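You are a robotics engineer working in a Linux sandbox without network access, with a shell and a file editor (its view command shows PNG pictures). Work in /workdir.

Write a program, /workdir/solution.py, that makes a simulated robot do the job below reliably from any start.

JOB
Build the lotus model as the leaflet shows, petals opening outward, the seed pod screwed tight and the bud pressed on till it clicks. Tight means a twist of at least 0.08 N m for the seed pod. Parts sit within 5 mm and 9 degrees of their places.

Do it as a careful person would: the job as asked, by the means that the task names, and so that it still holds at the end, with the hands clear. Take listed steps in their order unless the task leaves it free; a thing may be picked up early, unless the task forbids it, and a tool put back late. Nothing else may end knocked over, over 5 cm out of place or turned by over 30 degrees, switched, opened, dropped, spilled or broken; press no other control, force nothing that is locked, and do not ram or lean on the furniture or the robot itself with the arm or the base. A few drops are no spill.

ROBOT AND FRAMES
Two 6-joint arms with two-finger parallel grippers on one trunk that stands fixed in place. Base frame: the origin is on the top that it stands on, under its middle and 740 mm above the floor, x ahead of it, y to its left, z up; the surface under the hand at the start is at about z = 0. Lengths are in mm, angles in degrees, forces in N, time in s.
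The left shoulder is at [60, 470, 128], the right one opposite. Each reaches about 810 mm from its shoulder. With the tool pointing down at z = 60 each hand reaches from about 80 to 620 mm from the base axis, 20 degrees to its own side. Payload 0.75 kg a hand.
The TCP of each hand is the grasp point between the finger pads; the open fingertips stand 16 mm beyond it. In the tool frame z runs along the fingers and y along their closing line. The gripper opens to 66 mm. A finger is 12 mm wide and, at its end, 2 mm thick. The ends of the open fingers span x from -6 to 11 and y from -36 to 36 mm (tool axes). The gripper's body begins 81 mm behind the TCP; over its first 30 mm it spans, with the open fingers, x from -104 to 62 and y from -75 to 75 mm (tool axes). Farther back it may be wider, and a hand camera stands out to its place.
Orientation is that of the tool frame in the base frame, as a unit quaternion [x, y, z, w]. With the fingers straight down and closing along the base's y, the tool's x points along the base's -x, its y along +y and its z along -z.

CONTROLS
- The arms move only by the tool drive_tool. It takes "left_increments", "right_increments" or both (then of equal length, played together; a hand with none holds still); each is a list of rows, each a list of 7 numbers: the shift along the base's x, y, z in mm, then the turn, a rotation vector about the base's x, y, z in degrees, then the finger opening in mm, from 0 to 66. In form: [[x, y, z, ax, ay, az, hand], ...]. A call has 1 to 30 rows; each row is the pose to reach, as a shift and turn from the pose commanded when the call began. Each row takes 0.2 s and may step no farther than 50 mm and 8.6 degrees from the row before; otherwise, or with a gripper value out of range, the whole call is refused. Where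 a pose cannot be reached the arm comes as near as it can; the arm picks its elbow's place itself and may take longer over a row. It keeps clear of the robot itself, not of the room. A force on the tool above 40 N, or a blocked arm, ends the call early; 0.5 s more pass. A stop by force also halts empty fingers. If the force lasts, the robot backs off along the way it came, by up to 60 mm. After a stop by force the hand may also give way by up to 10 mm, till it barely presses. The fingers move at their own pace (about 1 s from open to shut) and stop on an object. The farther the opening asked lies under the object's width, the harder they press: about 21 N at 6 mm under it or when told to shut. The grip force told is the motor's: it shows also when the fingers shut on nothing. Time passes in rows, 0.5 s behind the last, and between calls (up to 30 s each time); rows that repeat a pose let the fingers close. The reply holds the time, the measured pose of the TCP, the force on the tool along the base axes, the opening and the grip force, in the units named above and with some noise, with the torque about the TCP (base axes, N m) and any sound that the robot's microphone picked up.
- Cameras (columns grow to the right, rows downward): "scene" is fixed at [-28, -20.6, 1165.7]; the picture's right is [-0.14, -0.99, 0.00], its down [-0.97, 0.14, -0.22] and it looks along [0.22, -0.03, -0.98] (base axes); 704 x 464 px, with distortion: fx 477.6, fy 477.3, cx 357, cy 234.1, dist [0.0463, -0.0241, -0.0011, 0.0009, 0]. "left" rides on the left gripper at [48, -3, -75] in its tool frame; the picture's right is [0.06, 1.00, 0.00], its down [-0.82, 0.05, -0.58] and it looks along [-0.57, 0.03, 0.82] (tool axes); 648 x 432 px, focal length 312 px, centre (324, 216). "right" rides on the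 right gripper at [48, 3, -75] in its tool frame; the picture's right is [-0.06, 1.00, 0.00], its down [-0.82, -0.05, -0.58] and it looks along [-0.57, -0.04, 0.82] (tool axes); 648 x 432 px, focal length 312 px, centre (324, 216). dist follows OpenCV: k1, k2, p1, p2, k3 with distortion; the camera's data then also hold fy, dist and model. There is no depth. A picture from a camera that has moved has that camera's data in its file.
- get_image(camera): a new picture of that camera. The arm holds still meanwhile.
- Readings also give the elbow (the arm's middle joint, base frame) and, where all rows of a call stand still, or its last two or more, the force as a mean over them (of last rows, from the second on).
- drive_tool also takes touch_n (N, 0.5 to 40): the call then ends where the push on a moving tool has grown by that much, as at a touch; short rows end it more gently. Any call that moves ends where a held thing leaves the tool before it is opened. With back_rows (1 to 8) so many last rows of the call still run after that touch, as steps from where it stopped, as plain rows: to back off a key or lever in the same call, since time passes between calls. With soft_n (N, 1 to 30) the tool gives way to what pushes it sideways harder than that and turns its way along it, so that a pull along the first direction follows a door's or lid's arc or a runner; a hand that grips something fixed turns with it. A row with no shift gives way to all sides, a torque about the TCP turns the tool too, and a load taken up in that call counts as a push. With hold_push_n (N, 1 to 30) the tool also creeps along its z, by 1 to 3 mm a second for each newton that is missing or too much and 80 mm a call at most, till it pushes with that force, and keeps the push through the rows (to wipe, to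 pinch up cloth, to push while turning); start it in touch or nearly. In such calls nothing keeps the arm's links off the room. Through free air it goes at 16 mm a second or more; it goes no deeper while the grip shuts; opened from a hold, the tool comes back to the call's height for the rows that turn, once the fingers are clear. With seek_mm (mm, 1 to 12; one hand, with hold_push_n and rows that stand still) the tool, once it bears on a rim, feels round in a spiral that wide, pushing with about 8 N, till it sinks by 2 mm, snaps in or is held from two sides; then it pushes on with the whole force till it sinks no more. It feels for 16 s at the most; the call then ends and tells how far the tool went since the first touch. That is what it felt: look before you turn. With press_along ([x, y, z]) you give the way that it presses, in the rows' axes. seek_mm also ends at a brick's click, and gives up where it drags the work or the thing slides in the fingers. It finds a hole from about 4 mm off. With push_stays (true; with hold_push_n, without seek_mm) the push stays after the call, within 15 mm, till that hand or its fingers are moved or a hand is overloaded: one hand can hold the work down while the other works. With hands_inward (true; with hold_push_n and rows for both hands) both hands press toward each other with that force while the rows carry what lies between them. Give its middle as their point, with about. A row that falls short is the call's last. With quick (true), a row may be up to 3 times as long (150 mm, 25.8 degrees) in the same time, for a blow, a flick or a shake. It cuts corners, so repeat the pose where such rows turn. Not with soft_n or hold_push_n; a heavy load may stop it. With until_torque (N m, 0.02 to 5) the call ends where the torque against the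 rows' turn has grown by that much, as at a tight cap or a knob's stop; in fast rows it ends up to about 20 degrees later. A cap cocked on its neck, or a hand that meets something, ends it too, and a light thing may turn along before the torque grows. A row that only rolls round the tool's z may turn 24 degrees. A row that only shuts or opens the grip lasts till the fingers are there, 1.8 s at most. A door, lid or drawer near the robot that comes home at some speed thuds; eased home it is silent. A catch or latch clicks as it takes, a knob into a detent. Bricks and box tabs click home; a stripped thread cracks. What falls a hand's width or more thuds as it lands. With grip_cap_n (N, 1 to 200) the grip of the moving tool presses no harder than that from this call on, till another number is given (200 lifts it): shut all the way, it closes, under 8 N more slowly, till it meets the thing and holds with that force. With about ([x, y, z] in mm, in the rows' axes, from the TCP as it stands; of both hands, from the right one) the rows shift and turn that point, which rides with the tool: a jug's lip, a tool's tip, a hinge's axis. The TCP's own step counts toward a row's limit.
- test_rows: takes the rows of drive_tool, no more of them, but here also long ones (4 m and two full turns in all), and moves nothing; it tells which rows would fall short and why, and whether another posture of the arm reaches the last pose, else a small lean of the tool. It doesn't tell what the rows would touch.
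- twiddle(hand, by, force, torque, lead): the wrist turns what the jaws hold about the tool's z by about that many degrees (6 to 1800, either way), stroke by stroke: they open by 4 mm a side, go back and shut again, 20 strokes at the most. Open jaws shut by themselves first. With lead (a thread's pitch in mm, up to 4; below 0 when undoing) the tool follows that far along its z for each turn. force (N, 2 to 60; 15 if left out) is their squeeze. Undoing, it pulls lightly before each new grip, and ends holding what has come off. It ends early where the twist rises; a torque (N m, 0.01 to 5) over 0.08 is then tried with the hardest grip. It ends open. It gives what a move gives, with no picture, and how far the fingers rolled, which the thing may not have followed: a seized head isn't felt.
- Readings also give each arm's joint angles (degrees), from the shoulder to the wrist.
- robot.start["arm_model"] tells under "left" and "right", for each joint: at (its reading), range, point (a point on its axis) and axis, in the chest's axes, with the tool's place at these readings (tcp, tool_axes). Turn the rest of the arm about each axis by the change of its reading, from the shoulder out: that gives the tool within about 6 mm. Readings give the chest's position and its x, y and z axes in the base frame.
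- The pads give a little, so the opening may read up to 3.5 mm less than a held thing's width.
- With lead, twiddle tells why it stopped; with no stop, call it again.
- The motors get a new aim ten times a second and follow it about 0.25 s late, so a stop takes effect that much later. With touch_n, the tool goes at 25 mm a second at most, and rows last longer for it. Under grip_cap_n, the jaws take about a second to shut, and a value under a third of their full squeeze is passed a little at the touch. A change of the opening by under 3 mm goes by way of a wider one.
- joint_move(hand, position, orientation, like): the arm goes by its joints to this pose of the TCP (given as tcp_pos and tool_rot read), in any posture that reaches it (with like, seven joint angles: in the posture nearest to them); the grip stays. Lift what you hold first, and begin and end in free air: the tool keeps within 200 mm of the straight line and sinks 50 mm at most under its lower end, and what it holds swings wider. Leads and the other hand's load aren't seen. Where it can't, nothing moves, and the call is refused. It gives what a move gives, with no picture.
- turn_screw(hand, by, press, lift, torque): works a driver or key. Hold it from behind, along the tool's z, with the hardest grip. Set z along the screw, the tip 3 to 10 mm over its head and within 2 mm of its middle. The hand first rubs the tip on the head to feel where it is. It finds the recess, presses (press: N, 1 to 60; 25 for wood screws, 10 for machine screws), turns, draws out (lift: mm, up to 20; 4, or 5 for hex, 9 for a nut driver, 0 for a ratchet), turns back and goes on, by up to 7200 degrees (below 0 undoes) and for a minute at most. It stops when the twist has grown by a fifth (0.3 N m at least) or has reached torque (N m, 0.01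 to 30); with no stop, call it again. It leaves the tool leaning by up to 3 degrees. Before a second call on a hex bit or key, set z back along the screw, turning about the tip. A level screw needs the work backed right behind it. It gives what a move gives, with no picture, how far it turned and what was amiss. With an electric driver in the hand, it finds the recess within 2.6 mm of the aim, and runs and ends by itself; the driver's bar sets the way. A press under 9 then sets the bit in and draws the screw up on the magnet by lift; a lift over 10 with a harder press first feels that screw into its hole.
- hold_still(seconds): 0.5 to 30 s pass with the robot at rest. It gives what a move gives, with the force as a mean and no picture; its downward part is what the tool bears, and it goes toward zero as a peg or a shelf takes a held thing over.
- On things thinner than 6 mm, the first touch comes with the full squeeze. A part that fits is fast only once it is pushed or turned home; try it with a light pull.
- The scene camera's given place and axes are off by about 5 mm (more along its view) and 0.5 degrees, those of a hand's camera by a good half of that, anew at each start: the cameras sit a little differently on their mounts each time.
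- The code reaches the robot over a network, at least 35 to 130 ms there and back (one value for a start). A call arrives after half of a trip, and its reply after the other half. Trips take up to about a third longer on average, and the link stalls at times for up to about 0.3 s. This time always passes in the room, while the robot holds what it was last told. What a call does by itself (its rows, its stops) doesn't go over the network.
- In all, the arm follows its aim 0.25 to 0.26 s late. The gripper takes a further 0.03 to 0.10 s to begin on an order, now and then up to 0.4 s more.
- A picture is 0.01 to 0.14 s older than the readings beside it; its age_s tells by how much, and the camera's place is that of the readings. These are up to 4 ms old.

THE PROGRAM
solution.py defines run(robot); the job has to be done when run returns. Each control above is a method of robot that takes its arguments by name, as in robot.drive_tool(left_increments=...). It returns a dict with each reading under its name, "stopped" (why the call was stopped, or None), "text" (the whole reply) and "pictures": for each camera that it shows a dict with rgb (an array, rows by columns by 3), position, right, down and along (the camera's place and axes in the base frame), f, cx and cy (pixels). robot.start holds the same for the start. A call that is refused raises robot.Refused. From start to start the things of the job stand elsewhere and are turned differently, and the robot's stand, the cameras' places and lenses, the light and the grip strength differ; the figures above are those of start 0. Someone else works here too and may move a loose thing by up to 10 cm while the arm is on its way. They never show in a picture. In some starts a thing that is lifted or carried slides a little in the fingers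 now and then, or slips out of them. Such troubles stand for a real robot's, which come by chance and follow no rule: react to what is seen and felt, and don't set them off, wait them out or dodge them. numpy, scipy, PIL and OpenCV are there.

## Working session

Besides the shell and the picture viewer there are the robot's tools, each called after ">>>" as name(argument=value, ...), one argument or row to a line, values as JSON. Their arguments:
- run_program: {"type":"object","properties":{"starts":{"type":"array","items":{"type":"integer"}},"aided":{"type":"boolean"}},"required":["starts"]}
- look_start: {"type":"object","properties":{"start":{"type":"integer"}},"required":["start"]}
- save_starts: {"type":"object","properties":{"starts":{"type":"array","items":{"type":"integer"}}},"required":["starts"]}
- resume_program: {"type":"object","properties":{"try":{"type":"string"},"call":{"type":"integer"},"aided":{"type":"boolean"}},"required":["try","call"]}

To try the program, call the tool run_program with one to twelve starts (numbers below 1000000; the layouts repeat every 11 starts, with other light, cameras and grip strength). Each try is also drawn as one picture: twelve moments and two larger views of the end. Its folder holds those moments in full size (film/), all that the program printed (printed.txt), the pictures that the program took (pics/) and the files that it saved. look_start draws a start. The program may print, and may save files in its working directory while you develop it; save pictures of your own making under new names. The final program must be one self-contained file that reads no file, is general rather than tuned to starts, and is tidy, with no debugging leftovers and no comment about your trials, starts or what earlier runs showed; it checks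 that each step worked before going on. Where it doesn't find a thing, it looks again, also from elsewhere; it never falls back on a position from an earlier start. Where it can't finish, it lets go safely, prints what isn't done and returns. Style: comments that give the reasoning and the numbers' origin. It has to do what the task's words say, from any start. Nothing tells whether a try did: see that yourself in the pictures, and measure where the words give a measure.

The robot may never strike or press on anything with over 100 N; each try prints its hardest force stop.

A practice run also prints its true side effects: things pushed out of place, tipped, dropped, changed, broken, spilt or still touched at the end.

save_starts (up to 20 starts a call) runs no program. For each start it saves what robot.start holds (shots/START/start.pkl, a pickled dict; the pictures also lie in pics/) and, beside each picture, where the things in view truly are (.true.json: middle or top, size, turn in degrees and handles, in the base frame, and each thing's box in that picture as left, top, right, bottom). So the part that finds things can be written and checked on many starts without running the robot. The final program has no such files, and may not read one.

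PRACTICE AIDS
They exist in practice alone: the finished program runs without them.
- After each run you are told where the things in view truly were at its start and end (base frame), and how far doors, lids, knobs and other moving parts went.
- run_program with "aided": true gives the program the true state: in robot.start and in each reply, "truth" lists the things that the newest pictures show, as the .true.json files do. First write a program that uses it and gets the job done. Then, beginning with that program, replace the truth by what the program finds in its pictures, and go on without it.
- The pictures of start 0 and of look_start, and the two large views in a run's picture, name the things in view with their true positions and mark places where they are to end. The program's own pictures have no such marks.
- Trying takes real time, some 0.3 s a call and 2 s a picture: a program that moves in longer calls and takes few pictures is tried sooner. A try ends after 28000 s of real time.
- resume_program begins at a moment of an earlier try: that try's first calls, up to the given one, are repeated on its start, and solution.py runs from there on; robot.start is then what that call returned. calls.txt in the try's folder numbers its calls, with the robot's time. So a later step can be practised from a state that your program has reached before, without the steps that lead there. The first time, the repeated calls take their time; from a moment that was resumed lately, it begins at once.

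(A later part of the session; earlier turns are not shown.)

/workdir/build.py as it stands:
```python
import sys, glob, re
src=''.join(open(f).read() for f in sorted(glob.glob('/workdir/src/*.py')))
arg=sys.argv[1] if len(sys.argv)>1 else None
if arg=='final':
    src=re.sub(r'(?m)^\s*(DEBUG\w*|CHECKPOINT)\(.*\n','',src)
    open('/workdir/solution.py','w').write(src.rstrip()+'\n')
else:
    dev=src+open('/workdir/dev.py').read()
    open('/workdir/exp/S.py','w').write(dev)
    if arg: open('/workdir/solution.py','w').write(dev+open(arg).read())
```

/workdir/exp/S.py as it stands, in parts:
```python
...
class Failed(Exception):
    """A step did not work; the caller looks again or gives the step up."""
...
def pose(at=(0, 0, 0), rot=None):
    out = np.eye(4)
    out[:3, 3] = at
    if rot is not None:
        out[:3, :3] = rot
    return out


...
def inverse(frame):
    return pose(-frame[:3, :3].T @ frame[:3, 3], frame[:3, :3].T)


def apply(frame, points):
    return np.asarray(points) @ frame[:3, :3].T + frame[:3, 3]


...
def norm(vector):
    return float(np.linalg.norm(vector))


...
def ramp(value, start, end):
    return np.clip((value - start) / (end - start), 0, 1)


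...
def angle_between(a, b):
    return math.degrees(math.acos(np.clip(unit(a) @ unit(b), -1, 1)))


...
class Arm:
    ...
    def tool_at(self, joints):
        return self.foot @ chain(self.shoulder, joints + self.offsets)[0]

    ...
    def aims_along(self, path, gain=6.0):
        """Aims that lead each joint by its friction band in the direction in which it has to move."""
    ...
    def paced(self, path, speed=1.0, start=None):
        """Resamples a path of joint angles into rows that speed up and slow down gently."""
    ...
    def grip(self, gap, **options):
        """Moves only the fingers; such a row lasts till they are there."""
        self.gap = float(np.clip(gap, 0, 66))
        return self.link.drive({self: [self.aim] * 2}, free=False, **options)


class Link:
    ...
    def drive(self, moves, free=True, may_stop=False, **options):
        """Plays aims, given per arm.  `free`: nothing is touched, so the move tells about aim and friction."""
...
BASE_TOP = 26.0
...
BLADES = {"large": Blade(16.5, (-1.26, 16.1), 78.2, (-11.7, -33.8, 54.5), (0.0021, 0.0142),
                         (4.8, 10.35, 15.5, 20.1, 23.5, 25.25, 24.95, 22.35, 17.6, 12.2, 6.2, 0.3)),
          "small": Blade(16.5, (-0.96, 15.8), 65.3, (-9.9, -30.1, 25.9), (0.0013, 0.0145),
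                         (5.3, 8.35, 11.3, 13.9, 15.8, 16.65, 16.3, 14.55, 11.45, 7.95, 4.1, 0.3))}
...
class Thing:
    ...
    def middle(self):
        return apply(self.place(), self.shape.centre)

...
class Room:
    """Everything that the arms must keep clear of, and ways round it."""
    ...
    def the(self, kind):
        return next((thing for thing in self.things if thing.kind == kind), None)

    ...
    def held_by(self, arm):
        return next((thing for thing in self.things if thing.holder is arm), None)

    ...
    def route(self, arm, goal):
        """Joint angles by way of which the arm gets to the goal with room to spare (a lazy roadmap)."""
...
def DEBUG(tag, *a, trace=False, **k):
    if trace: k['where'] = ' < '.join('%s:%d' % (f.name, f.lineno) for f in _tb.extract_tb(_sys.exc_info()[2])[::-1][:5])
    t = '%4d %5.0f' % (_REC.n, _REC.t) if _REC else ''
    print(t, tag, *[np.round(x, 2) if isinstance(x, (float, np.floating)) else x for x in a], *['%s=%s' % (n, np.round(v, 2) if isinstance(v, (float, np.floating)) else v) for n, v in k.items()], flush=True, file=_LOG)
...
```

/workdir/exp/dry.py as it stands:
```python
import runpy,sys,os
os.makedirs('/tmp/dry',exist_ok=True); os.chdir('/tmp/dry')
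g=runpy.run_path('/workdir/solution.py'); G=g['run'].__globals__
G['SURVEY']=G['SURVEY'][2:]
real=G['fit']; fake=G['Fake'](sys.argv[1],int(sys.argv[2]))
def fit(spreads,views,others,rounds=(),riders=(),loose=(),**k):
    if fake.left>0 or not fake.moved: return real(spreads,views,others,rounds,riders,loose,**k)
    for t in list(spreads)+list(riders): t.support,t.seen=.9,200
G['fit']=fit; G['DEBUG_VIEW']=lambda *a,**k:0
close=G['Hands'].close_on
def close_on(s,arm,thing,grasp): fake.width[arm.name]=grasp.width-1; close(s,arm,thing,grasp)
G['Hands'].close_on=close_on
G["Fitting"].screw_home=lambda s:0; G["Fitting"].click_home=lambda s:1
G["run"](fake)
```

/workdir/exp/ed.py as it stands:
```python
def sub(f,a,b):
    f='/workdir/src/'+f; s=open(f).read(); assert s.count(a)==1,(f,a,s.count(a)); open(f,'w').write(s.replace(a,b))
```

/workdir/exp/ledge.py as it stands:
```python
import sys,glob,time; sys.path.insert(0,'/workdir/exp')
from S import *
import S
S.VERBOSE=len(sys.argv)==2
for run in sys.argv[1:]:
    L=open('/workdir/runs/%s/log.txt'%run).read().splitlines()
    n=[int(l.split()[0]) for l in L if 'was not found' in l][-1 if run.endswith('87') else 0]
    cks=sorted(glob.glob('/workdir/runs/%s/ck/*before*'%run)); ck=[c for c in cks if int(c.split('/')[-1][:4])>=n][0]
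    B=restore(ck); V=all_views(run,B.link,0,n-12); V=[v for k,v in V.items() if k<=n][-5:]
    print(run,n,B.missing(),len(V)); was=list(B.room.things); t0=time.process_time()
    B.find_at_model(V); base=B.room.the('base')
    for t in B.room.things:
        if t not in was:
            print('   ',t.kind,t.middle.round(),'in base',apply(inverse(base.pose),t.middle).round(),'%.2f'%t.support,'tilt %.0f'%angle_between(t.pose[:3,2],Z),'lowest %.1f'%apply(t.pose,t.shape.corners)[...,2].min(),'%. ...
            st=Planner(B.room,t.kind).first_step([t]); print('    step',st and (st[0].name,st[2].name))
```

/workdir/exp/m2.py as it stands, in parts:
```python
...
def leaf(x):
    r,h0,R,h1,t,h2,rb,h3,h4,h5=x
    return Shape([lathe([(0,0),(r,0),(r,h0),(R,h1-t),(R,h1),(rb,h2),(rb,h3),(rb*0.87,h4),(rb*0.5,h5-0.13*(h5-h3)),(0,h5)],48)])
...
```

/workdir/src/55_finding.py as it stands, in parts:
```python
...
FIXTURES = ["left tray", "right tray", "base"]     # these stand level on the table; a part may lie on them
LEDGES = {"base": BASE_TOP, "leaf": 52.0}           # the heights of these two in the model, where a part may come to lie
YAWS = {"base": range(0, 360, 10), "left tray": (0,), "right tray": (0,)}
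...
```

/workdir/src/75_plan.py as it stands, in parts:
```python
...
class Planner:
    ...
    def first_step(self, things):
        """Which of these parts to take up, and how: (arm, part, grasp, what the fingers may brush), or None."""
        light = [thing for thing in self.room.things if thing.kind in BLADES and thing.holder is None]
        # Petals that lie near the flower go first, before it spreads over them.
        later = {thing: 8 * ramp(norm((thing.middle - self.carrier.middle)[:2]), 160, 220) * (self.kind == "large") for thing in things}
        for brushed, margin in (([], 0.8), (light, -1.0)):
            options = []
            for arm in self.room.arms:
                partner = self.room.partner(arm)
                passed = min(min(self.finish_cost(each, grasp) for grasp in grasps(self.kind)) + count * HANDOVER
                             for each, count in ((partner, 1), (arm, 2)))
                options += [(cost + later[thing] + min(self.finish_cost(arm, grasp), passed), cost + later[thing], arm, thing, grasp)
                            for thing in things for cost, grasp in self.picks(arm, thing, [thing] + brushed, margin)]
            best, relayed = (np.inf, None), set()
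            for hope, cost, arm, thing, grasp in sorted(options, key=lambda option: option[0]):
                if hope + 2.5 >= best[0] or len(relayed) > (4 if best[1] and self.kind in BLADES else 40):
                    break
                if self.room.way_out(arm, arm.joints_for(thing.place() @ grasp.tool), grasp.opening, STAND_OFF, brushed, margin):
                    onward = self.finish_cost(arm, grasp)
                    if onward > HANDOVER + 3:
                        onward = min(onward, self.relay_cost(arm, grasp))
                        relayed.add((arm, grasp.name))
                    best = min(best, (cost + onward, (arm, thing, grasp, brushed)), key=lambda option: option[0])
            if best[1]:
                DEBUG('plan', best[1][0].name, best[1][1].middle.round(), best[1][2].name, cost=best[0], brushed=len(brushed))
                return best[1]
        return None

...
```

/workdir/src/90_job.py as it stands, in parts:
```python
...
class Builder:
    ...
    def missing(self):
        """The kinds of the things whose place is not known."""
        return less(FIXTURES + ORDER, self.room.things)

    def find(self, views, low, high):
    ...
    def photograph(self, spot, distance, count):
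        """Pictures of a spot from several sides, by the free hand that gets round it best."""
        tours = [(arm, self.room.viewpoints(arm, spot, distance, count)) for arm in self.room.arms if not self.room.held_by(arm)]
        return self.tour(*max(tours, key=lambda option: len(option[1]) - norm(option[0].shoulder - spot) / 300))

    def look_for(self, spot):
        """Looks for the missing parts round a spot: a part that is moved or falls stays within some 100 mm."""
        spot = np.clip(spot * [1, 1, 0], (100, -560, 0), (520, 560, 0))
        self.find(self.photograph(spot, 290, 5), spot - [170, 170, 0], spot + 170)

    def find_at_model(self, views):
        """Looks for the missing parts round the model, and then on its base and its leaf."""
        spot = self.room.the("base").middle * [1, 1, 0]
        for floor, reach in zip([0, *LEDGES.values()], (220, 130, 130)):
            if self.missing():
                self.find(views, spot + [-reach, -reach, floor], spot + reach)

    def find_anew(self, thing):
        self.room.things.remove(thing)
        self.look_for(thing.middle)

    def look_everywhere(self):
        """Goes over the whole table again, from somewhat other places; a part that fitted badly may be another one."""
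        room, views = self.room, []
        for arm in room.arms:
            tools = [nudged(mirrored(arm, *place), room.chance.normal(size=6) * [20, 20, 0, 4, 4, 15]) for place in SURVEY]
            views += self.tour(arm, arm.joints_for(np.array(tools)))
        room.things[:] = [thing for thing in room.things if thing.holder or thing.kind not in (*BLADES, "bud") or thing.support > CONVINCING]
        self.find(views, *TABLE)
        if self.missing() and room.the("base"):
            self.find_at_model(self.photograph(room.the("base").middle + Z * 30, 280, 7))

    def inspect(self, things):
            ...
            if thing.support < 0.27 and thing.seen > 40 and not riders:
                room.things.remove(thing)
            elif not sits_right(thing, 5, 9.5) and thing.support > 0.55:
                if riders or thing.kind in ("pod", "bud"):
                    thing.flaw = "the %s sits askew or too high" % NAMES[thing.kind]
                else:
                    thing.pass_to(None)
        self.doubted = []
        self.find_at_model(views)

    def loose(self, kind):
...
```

```bash
cd /workdir; for f in runs/01[2-9]_*/log.txt; do grep -H -E "TROUBLE" $f | sed 's/runs\///; s/\/log.txt//' | cut -c1-210; done | grep -v -E "was not found|start76" | sed -E 's/:[0-9]+ </ </g' | cut -c1-190 | head -70
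```

```text
014_start23: 405   749 TROUBLE the large petal is not where it was where=approach < hand_over < mount < build:2273
014_start23: 475   872 TROUBLE a move was cut short (out of reach) where=drive < travel < approach < pick < mount:2225
014_start23: 605  1089 TROUBLE a move was cut short (out of reach) where=drive < follow < slide < approach < pick:1824
014_start23: 612  1101 TROUBLE a move was cut short (out of reach) where=drive < travel < approach < pick < mount:2225
014_start23: 618  1110 TROUBLE a move was cut short (out of reach) where=drive < travel < approach < pick < mount:2225
014_start23: 626  1122 TROUBLE a move was cut short (out of reach) where=drive < follow < slide < approach < pick:1824
014_start23: 631  1128 TROUBLE a move was cut short (stopped in row 3 (left hand): the arm was blocked (hand on the robot's body); the commanded pose is now the measured one) where=drive < t
014_start23: 636  1133 TROUBLE a move was cut short (out of reach) where=drive < travel < approach < pick < mount:2225
014_start23: 641  1138 TROUBLE a move was cut short (out of reach) where=drive < travel < approach < pick < mount:2225
014_start23: 646  1145 TROUBLE a move was cut short (stopped in row 3 (left hand): the arm was blocked (hand on the robot's body); the commanded pose is now the measured one) where=drive < t
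014_start23: 655  1160 TROUBLE a move was cut short (out of reach) where=drive < follow < slide < approach < pick:1824
014_start23: 662  1172 TROUBLE a move was cut short (out of reach) where=drive < travel < approach < pick < mount:2225
014_start26: 171   280 TROUBLE the flower stem would not go in where=enter < run < mount < build:2273
014_start26: 253   408 TROUBLE the seed pod is not where it was where=screw_home < run < mount < build:2273
014_start29: 510   947 TROUBLE a move was cut short (out of reach) where=drive < follow < slide < approach < pick:1824
014_start29: 515   952 TROUBLE a move was cut short (out of reach) where=drive < travel < approach < pick < mount:2225
014_start29: 524   968 TROUBLE a move was cut short (stopped in row 6 (left hand): the force on the tool passed its limit at 46 N (the readings are from after the stop); the commanded pose i
014_start29: 534   986 TROUBLE a move was cut short (out of reach) where=drive < follow < slide < approach < pick:1824
014_start29: 540   994 TROUBLE a move was cut short (out of reach) where=drive < travel < approach < pick < mount:2225
014_start29: 545  1000 TROUBLE a move was cut short (out of reach) where=drive < travel < approach < pick < mount:2225
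014_start29: 550  1006 TROUBLE a move was cut short (out of reach) where=drive < travel < approach < pick < mount:2225
014_start29: 555  1011 TROUBLE a move was cut short (out of reach) where=drive < travel < approach < pick < mount:2225
014_start29: 560  1017 TROUBLE a move was cut short (out of reach) where=drive < travel < approach < pick < mount:2225
014_start29: 930  1620 TROUBLE the base is not where it was where=watch < locate < run < mount < build:2273
014_start29: 952  1658 TROUBLE the base is not where it was where=watch < locate < run < mount < build:2273
014_start29:1026  1770 TROUBLE the bud did not click where=click_home < run < mount < build:2273
014_start29:1087  1858 TROUBLE the bud would not go in where=enter < run < mount < build:2273
014_start29:1111  1894 TROUBLE the bud stalk is not where it was where=watch < follow < enter < run < mount:2234
014_start29:1134  1936 TROUBLE the bud is not where it was where=approach < pick < mount < build:2273
014_start29:1163  1988 TROUBLE the bud stalk is not where it was where=watch < locate < run < mount < build:2273
014_start29:1303  2229 TROUBLE the bud is not where it was where=approach < pick < mount < build:2273
014_start30: 492   850 TROUBLE no free way for the right arm where=route < travel < park < pick < mount:2225
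014_start30: 520   900 TROUBLE the fingers did not get round the large petal where=approach < hand_over < mount < build:2273
014_start30:1005  1660 TROUBLE the bud did not click where=click_home < run < mount < build:2273
014_start30:1033  1694 TROUBLE the bud did not click where=click_home < run < mount < build:2273
014_start30:1043  1706 TROUBLE the bud stalk is not where it was where=watch < locate < run < mount < build:2273
014_start30:1110  1832 TROUBLE the left arm can't reach that far where=slide < move < run < mount < build:2273
014_start30:1120  1848 TROUBLE the left arm can't reach that far where=slide < move < run < mount < build:2273
014_start30:1163  1911 TROUBLE the left arm can't reach that far where=slide < move < run < mount < build:2273
014_start30:1223  2035 TROUBLE the base is not where it was where=watch < follow < enter < run < mount:2234
014_start30:1253  2093 TROUBLE the bud stalk is not where it was where=follow < enter < run < mount < build:2273
014_start30:1295  2177 TROUBLE the base is not where it was where=watch < follow < enter < run < mount:2234
014_start30:1338  2258 TROUBLE the fingers did not get round the bud stalk where=approach < pick < mount < build:2273
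014_start32: 549   946 TROUBLE the fingers did not get round the large petal where=approach < pick < mount < build:2273
014_start32: 867  1439 TROUBLE no way was found to take up the small petal where=first_step < mount < build:2273
014_start32: 871  1443 TROUBLE no way was found to take up the small petal where=first_step < mount < build:2273
014_start32: 875  1447 TROUBLE no way was found to take up the small petal where=first_step < mount < build:2273
014_start32: 879  1451 TROUBLE no way was found to take up the small petal where=first_step < mount < build:2273
014_start32: 883  1455 TROUBLE no way was found to take up the small petal where=first_step < mount < build:2273
014_start32: 887  1458 TROUBLE no way was found to take up the small petal where=first_step < mount < build:2273
014_start32: 891  1462 TROUBLE no way was found to take up the small petal where=first_step < mount < build:2273
014_start32: 895  1466 TROUBLE no way was found to take up the small petal where=first_step < mount < build:2273
014_start32: 899  1469 TROUBLE no way was found to take up the small petal where=first_step < mount < build:2273
014_start32: 903  1473 TROUBLE no way was found to take up the small petal where=first_step < mount < build:2273
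014_start35: 183   306 TROUBLE the seed pod is not where it was where=screw_home < run < mount < build:2273
014_start36: 840  1439 TROUBLE the flower stem is not where it was where=watch < follow < push_home < enter < run:2084
014_start36: 869  1487 TROUBLE the flower stem is not where it was where=watch < follow < enter < run < mount:2234
014_start36: 890  1524 TROUBLE the flower stem is not where it was where=watch < locate < run < mount < build:2273
014_start36:1072  1847 TROUBLE the flower stem is not where it was where=watch < locate < run < mount < build:2273
014_start36:1099  1898 TROUBLE the flower stem is not where it was where=watch < follow < enter < run < mount:2234
014_start36:1122  1939 TROUBLE the flower stem is not where it was where=watch < locate < run < mount < build:2273
014_start36:1268  2169 TROUBLE the bud did not click where=click_home < run < mount < build:2273
014_start36:1296  2206 TROUBLE the bud did not click where=click_home < run < mount < build:2273
014_start36:1324  2241 TROUBLE the bud did not click where=click_home < run < mount < build:2273
014_start36:1410  2381 TROUBLE the bud would not go in where=enter < run < mount < build:2273
014_start36:1421  2402 TROUBLE the bud stalk is not where it was where=watch < locate < run < mount < build:2273
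014_start36:1596  2693 TROUBLE the bud stalk would not go in where=enter < run < mount < build:2273
014_start36:1682  2790 TROUBLE the bud stalk would not go in where=enter < run < mount < build:2273
014_start36:1759  2880 TROUBLE the bud stalk would not go in where=enter < run < mount < build:2273
014_start36:1789  2935 TROUBLE a move was cut short (stopped in row 2 (left hand): the force on the tool passed its limit at 41 N (the readings are from after the stop); the commanded pose i
```

```bash
cd /workdir; for f in runs/01[6-9]_*/log.txt; do grep -H -E "TROUBLE|thud" $f | sed 's/runs\///; s/\/log.txt//' ; done | grep -v -E "was not found|start76" | sed -E 's/:[0-9]+ </ </g; s/ < mount.*//; s/the commanded pose is now the measured one//' | cut -c1-170 | awk -F: '{c[$1]++; if (c[$1]<=4) print}' | head -70
```

```text
016_start31: 648  1119 TROUBLE the small petal is not where it was where=approach < pick < take_up
016_start33: 403   728 TROUBLE a move was cut short (stopped in row 13 (left hand): the held thing left the tool; ) where=drive < travel < hand_over
016_start33: 593  1036 TROUBLE the fingers did not close on the large petal where=close_on < pick < take_up
016_start33: 610  1055 TROUBLE the fingers did not close on the large petal where=close_on < pick < take_up
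016_start33: 626  1073 TROUBLE the fingers did not close on the large petal where=close_on < pick < take_up
016_start34: 585  1002 TROUBLE a move was cut short (out of reach) where=drive < follow < slide < approach < pick:1879
016_start34: 593  1014 TROUBLE a move was cut short (out of reach) where=drive < follow < slide < approach < pick:1879
016_start34: 603  1033 TROUBLE a move was cut short (out of reach) where=drive < follow < slide < approach < pick:1879
016_start40: 422   776 TROUBLE the large petal is not where it was where=approach < hand_over
016_start41: 554   964 TROUBLE the fingers did not get round the large petal where=approach < hand_over
016_start41: 790  1320 TROUBLE the small petal is not where it was where=approach < pick < take_up
016_start41: 861  1434 TROUBLE the fingers did not get round the small petal where=approach < pick < take_up
016_start43: 552   962 TROUBLE the fingers did not get round the large petal where=approach < pick < take_up
016_start43: 566   983 TROUBLE the fingers did not get round the large petal where=approach < pick < take_up
016_start43: 584  1010 TROUBLE a move was cut short (stopped in row 2 (left hand): the held thing left the tool; ) where=drive < grip < relax < close_on < pick:1880
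016_start43: 591  1021 TROUBLE the large petal is not where it was where=approach < drag < take_up
016_start46: 807  1340 TROUBLE a move was cut short (out of reach) where=drive < follow < slide < approach < pick:1879
017_start44: 617  1117 TROUBLE no way was found to take up the large petal where=take_up
017_start44: 621  1123 TROUBLE no way was found to take up the large petal where=take_up
017_start44: 625  1128 TROUBLE no way was found to take up the large petal where=take_up
017_start44: 629  1133 TROUBLE no way was found to take up the large petal where=take_up
017_start45: 587  1069 TROUBLE the fingers did not get round the large petal where=approach < drag < take_up
017_start45: 601  1089 TROUBLE a move was cut short (stopped in row 4 (left hand): the force on the tool passed its limit at 49 N (the readings are from after the stop); 
017_start45: 615  1111 TROUBLE a move was cut short (stopped in row 4 (left hand): the force on the tool passed its limit at 46 N (the readings are from after the stop); 
017_start47: 909  1558 TROUBLE the right arm can't reach that far where=slide < move < run
017_start48: 491   842 TROUBLE the fingers did not get round the large petal where=pick < take_up
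017_start48: 739  1218 TROUBLE the small petal is not where it was where=approach < hand_over
017_start48: 985  1608 TROUBLE no free way for the left arm where=pick < take_up
017_start50:  79   171 TROUBLE the fingers did not close on the leaf where=pick < take_up
017_start50:1085  1822 TROUBLE no way was found to take up the large petal where=take_up
017_start50:1113  1871 TROUBLE no way was found to take up the large petal where=take_up
017_start50:1120  1887 TROUBLE the large petal is not where it was where=approach < drag < take_up
017_start51: 969  1567 TROUBLE the bud is not where it was where=pick < take_up
017_start52: 318   626 TROUBLE the fingers did not close on the large petal where=pick < take_up
017_start52: 800  1405 TROUBLE the small petal is not where it was where=pick < take_up
017_start52: 870  1524 TROUBLE the fingers did not get round the small petal where=pick < take_up
017_start53: 600  1056 TROUBLE the small petal is not where it was where=pick < take_up
017_start54: 921  1491 TROUBLE a move was cut short (stopped in row 17 (left hand): the held thing left the tool; ) where=drive < travel < hand_over
017_start57: 351   671 TROUBLE the large petal has shifted in the hand where=hand_over
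017_start57: 358   680 TROUBLE the large petal has shifted in the hand where=hand_over
017_start57: 785  1379 TROUBLE the fingers did not close on the small petal where=pick < take_up
017_start57: 817  1441 TROUBLE no way was found to take up the small petal where=take_up
018_start55: 248   435 TROUBLE a move was cut short (out of reach) where=take_up
018_start55: 338   588 TROUBLE a move was cut short (stopped in row 4 (left hand): the held thing left the tool; ) where=drive < follow < slide < pick < take_up:2385
018_start55: 465   809 TROUBLE a move was cut short (stopped in row 4 (left hand): the held thing left the tool; ) where=drive < follow < slide < pick < take_up:2385
018_start56: 533   965 TROUBLE a move was cut short (stopped in row 3 (left hand): the held thing left the tool; ) where=drive < follow < slide < pick < take_up:2385
018_start56: 555  1002 TROUBLE a move was cut short (stopped in row 6 (left hand): the held thing left the tool; ) where=drive < follow < slide < pick < take_up:2385
018_start56: 577  1038 TROUBLE the fingers did not close on the large petal where=pick < take_up < take_up
018_start56: 600  1077 TROUBLE the fingers did not close on the large petal where=pick < take_up < take_up
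018_start63: 169   322 TROUBLE a move was cut short (stopped in row 4 (left hand): the held thing left the tool; ) where=drive < follow < slide < pick < take_up:2385
018_start63: 192   365 TROUBLE a move was cut short (stopped in row 4 (left hand): the held thing left the tool; ) where=drive < follow < slide < pick < take_up:2385
018_start63: 213   401 TROUBLE the fingers did not close on the large petal where=pick < take_up < take_up
018_start63: 237   445 TROUBLE the fingers did not close on the large petal where=pick < take_up < take_up
018_start65: 241   440 TROUBLE the fingers did not close on the large petal where=pick < take_up < take_up
018_start65: 329   574 TROUBLE the large petal is not where it was where=approach < hand_over
018_start65: 496   854 TROUBLE a move was cut short (stopped in row 3 (left hand): the held thing left the tool; ) where=drive < follow < slide < pick < take_up:2385
018_start65: 518   889 TROUBLE the fingers did not close on the large petal where=pick < take_up < take_up
018_start68:  72   155    reply drive_tool None {'heard': 'thud'}
018_start68:  73   155 TROUBLE the leaf is not where it was where=pick < take_up < take_up
018_start68: 233   420 TROUBLE the fingers did not get round the large petal where=pick < take_up < take_up
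018_start68: 712  1243 TROUBLE the fingers did not get round the small petal where=pick < take_up < take_up
019_start66: 791  1374 TROUBLE the fingers did not get round the small petal where=approach < hand_over
019_start66: 925  1585 TROUBLE the fingers did not get round the small petal where=pick < take_up
019_start67:  73   163 TROUBLE the leaf is not where it was where=pick < take_up
019_start67: 647  1164 TROUBLE the large petal has shifted in the hand where=hand_over
019_start67: 855  1507 TROUBLE the small petal is not where it was where=approach < hand_over
019_start69: 644  1120 TROUBLE the small petal is not where it was where=pick < take_up
019_start69: 764  1318 TROUBLE the small petal is not where it was where=approach < hand_over
019_start70: 556   970 TROUBLE the fingers did not get round the large petal where=pick < take_up
019_start70: 579  1006 TROUBLE the fingers did not get round the large petal where=pick < take_up
```

```bash
cd /workdir/exp; python3 - <<'E'
from ed import sub
sub('90_job.py','''    def look_for(self, spot):
        """Looks for the missing parts round a spot: a part that is moved or falls stays within some 100 mm."""
        spot = np.clip(spot * [1, 1, 0], (100, -560, 0), (520, 560, 0))
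        self.find(self.photograph(spot, 290, 5), spot - [170, 170, 0], spot + 170)

    def find_at_model(self, views):
        """Looks for the missing parts round the model, and then on its base and its leaf."""
        spot = self.room.the("base").middle * [1, 1, 0]
        for floor, reach in zip([0, *LEDGES.values()], (220, 130, 130)):
            if self.missing():
                self.find(views, spot + [-reach, -reach, floor], spot + reach)

    def find_anew(self, thing):
        self.room.things.remove(thing)
        self.look_for(thing.middle)
''','''    def search_model(self, views=None):
        """Looks for the missing parts round the model, and then on its base, its leaf and its flower."""
        base = self.room.the("base")
        for floor, reach in [(0, 220)] + [(ledge, 140) for ledge in LEDGES.values()]:
            if base and self.missing():
                spot, views = base.middle * [1, 1, 0], views or self.photograph(base.middle + Z * 40, 280, 7)
                self.find(views, spot + [-reach, -reach, floor], spot + [reach, reach, 240])

    def find_anew(self, thing):
        """Looks round where a part was: one that is moved or falls stays within some 100 mm."""
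        self.room.things.remove(thing)
        spot = np.clip(thing.middle * [1, 1, 0], (100, -560, 0), (520, 560, 0))
        self.find(self.photograph(spot, 290, 5), spot - [170, 170, 0], spot + 170)
        self.search_model()
''')
sub('90_job.py','''        if self.missing() and room.the("base"):
            self.find_at_model(self.photograph(room.the("base").middle + Z * 30, 280, 7))
''','''        self.search_model()
''')
sub('90_job.py','''        self.find_at_model(views)
''','''        self.search_model(views)
''')
sub('55_finding.py','''LEDGES = {"base": BASE_TOP, "leaf": 52.0}           # the heights of these two in the model, where a part may come to lie''',
'''LEDGES = {"base": BASE_TOP, "leaf": 52, "stem": 88}        # from what height on a fallen part may lie on these in the model''')
sub('75_plan.py','''        # Petals that lie near the flower go first, before it spreads over them.
        later = {thing: 8 * ramp(norm((thing.middle - self.carrier.middle)[:2]), 160, 220) * (self.kind == "large") for thing in things}''',
'''        # Petals that lie on the model go first, and large ones near the flower too, before it spreads over them.
        near = (160, 220) if self.kind == "large" else (80, 110)
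        later = {thing: 8 * ramp(norm((thing.middle - self.carrier.middle)[:2]), *near) for thing in things}''')
E
cat > drop2.py <<'E'

# drops four petals on purpose: some on the way, some close to the model
_travel = Room.travel; _count = collections.Counter(); _plan = {}
def travel(self, arm, goal, rest=0):
    thing = self.held_by(arm)
    if thing and thing.kind in BLADES:
        r = np.random.default_rng(int(abs(arm.joints).sum() * 100))
        n = sum(t.kind in BLADES and t.seat is not None for t in self.things)
        to_model = norm((arm.tool_at(goal)[:3, 3] - self.the('stem').middle)[:2]) < 110
        if n in (1, 4, 7, 10) and not _count[n] and (to_model or r.random() < 0.5):
            _count[n] += 1
            corners = [arm.joints] + self.route(arm, goal); rows = []
            for a, b in zip(corners, corners[1:]):
                if abs(b - a).max() > 0.05: rows += arm.paced([b], start=a)
            rows = rows[:1 + int(len(rows) * r.uniform(0.15, 0.8))]
            self.link.drive({arm: arm.aims_along(rows)}); DEBUG('DROP', thing.kind, thing.middle.round(), apply(inverse(self.the('base').pose), thing.middle).round())
            arm.grip(min(66, arm.opening + 25), may_stop=True); arm.grip(0, may_stop=True)
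            raise Failed('dropped')
    return _travel(self, arm, goal, rest)
Room.travel = travel
_fa = Builder.find_anew
def find_anew(self, thing):
    was = list(self.room.things)
    _fa(self, thing); DEBUG('REFOUND', *['%s %s %.2f t%.0f' % (t.kind, t.middle.round(), t.support, angle_between(t.pose[:3, 2], Z)) for t in self.room.things if t not in was])
Builder.find_anew = find_anew
_le = Builder.look_everywhere
def look_everywhere(self):
    _count['all'] += 1
    if _count['all'] > 2: raise RuntimeError('enough')
    _le(self)
Builder.look_everywhere = look_everywhere
E
sed -n '/def build/,/def stand_back/p' ../src/90_job.py | head -5; cd ..; python3 build.py exp/full.py; cd exp; sed -i 's/B.find_at_model(V)/B.search_model(V)/' ledge.py; export OMP_NUM_THREADS=1 OPENBLAS_NUM_THREADS=1; (python3 ledge.py 020_start77 020_start81 | grep -v tray) & time python3 dry.py 009_start11 63; wait; tail -5 /tmp/dry/log.txt
```

```text
    def build(self):
        """Mounts part after part, and at the end looks the whole model over."""
        in_a_row, checks = 0, 2
        for _ in range(90):
            CHECKPOINT('before_%s' % (self.undone() + ['end'])[0], self)
020_start77 367 ['pod'] 5
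 found; missing ['pod']
 found; missing []
    pod [266. -87.  41.] in base [55.  9. 42.] 0.88 tilt 1 lowest 25.4 1s
 plan right [266. -87.  41.] round 0 0 0 cost=1.88 brushed=0
    step ('right', 'round 0 0 0')
020_start81 361 ['pod'] 5
 found; missing ['pod']
 found; missing ['pod']
 found; missing []
    pod [360. 111.  70.] in base [ 15. -33.  70.] 0.80 tilt 9 lowest 52.9 1s
 plan left [360. 111.  70.] round 0 0 0 cost=0.26 brushed=0
    step ('left', 'round 0 0 0')
Not done: the bud is pressed on but was not heard to click.
 844  1187   sits small 0.9 200 [0. 0. 0.] [0. 0. 0.]
 844  1187   sits small 0.9 200 [0. 0. 0.] [0. 0. 0.]
 844  1187   sits stalk 0.9 200 [0. 0. 0.] [0. 0. 0.]
 844  1187   sits bud 0.9 200 [0. 0. 0.] [0. 0. 0.]
 845  1191 END cpu=86.43 mb=248
real	1m26.899s
user	1m38.788s
sys	0m1.758s
```

```bash
cd /workdir; python3 build.py exp/drop2.py; cp solution.py exp/sol022.py
```

```text
(no output)
```

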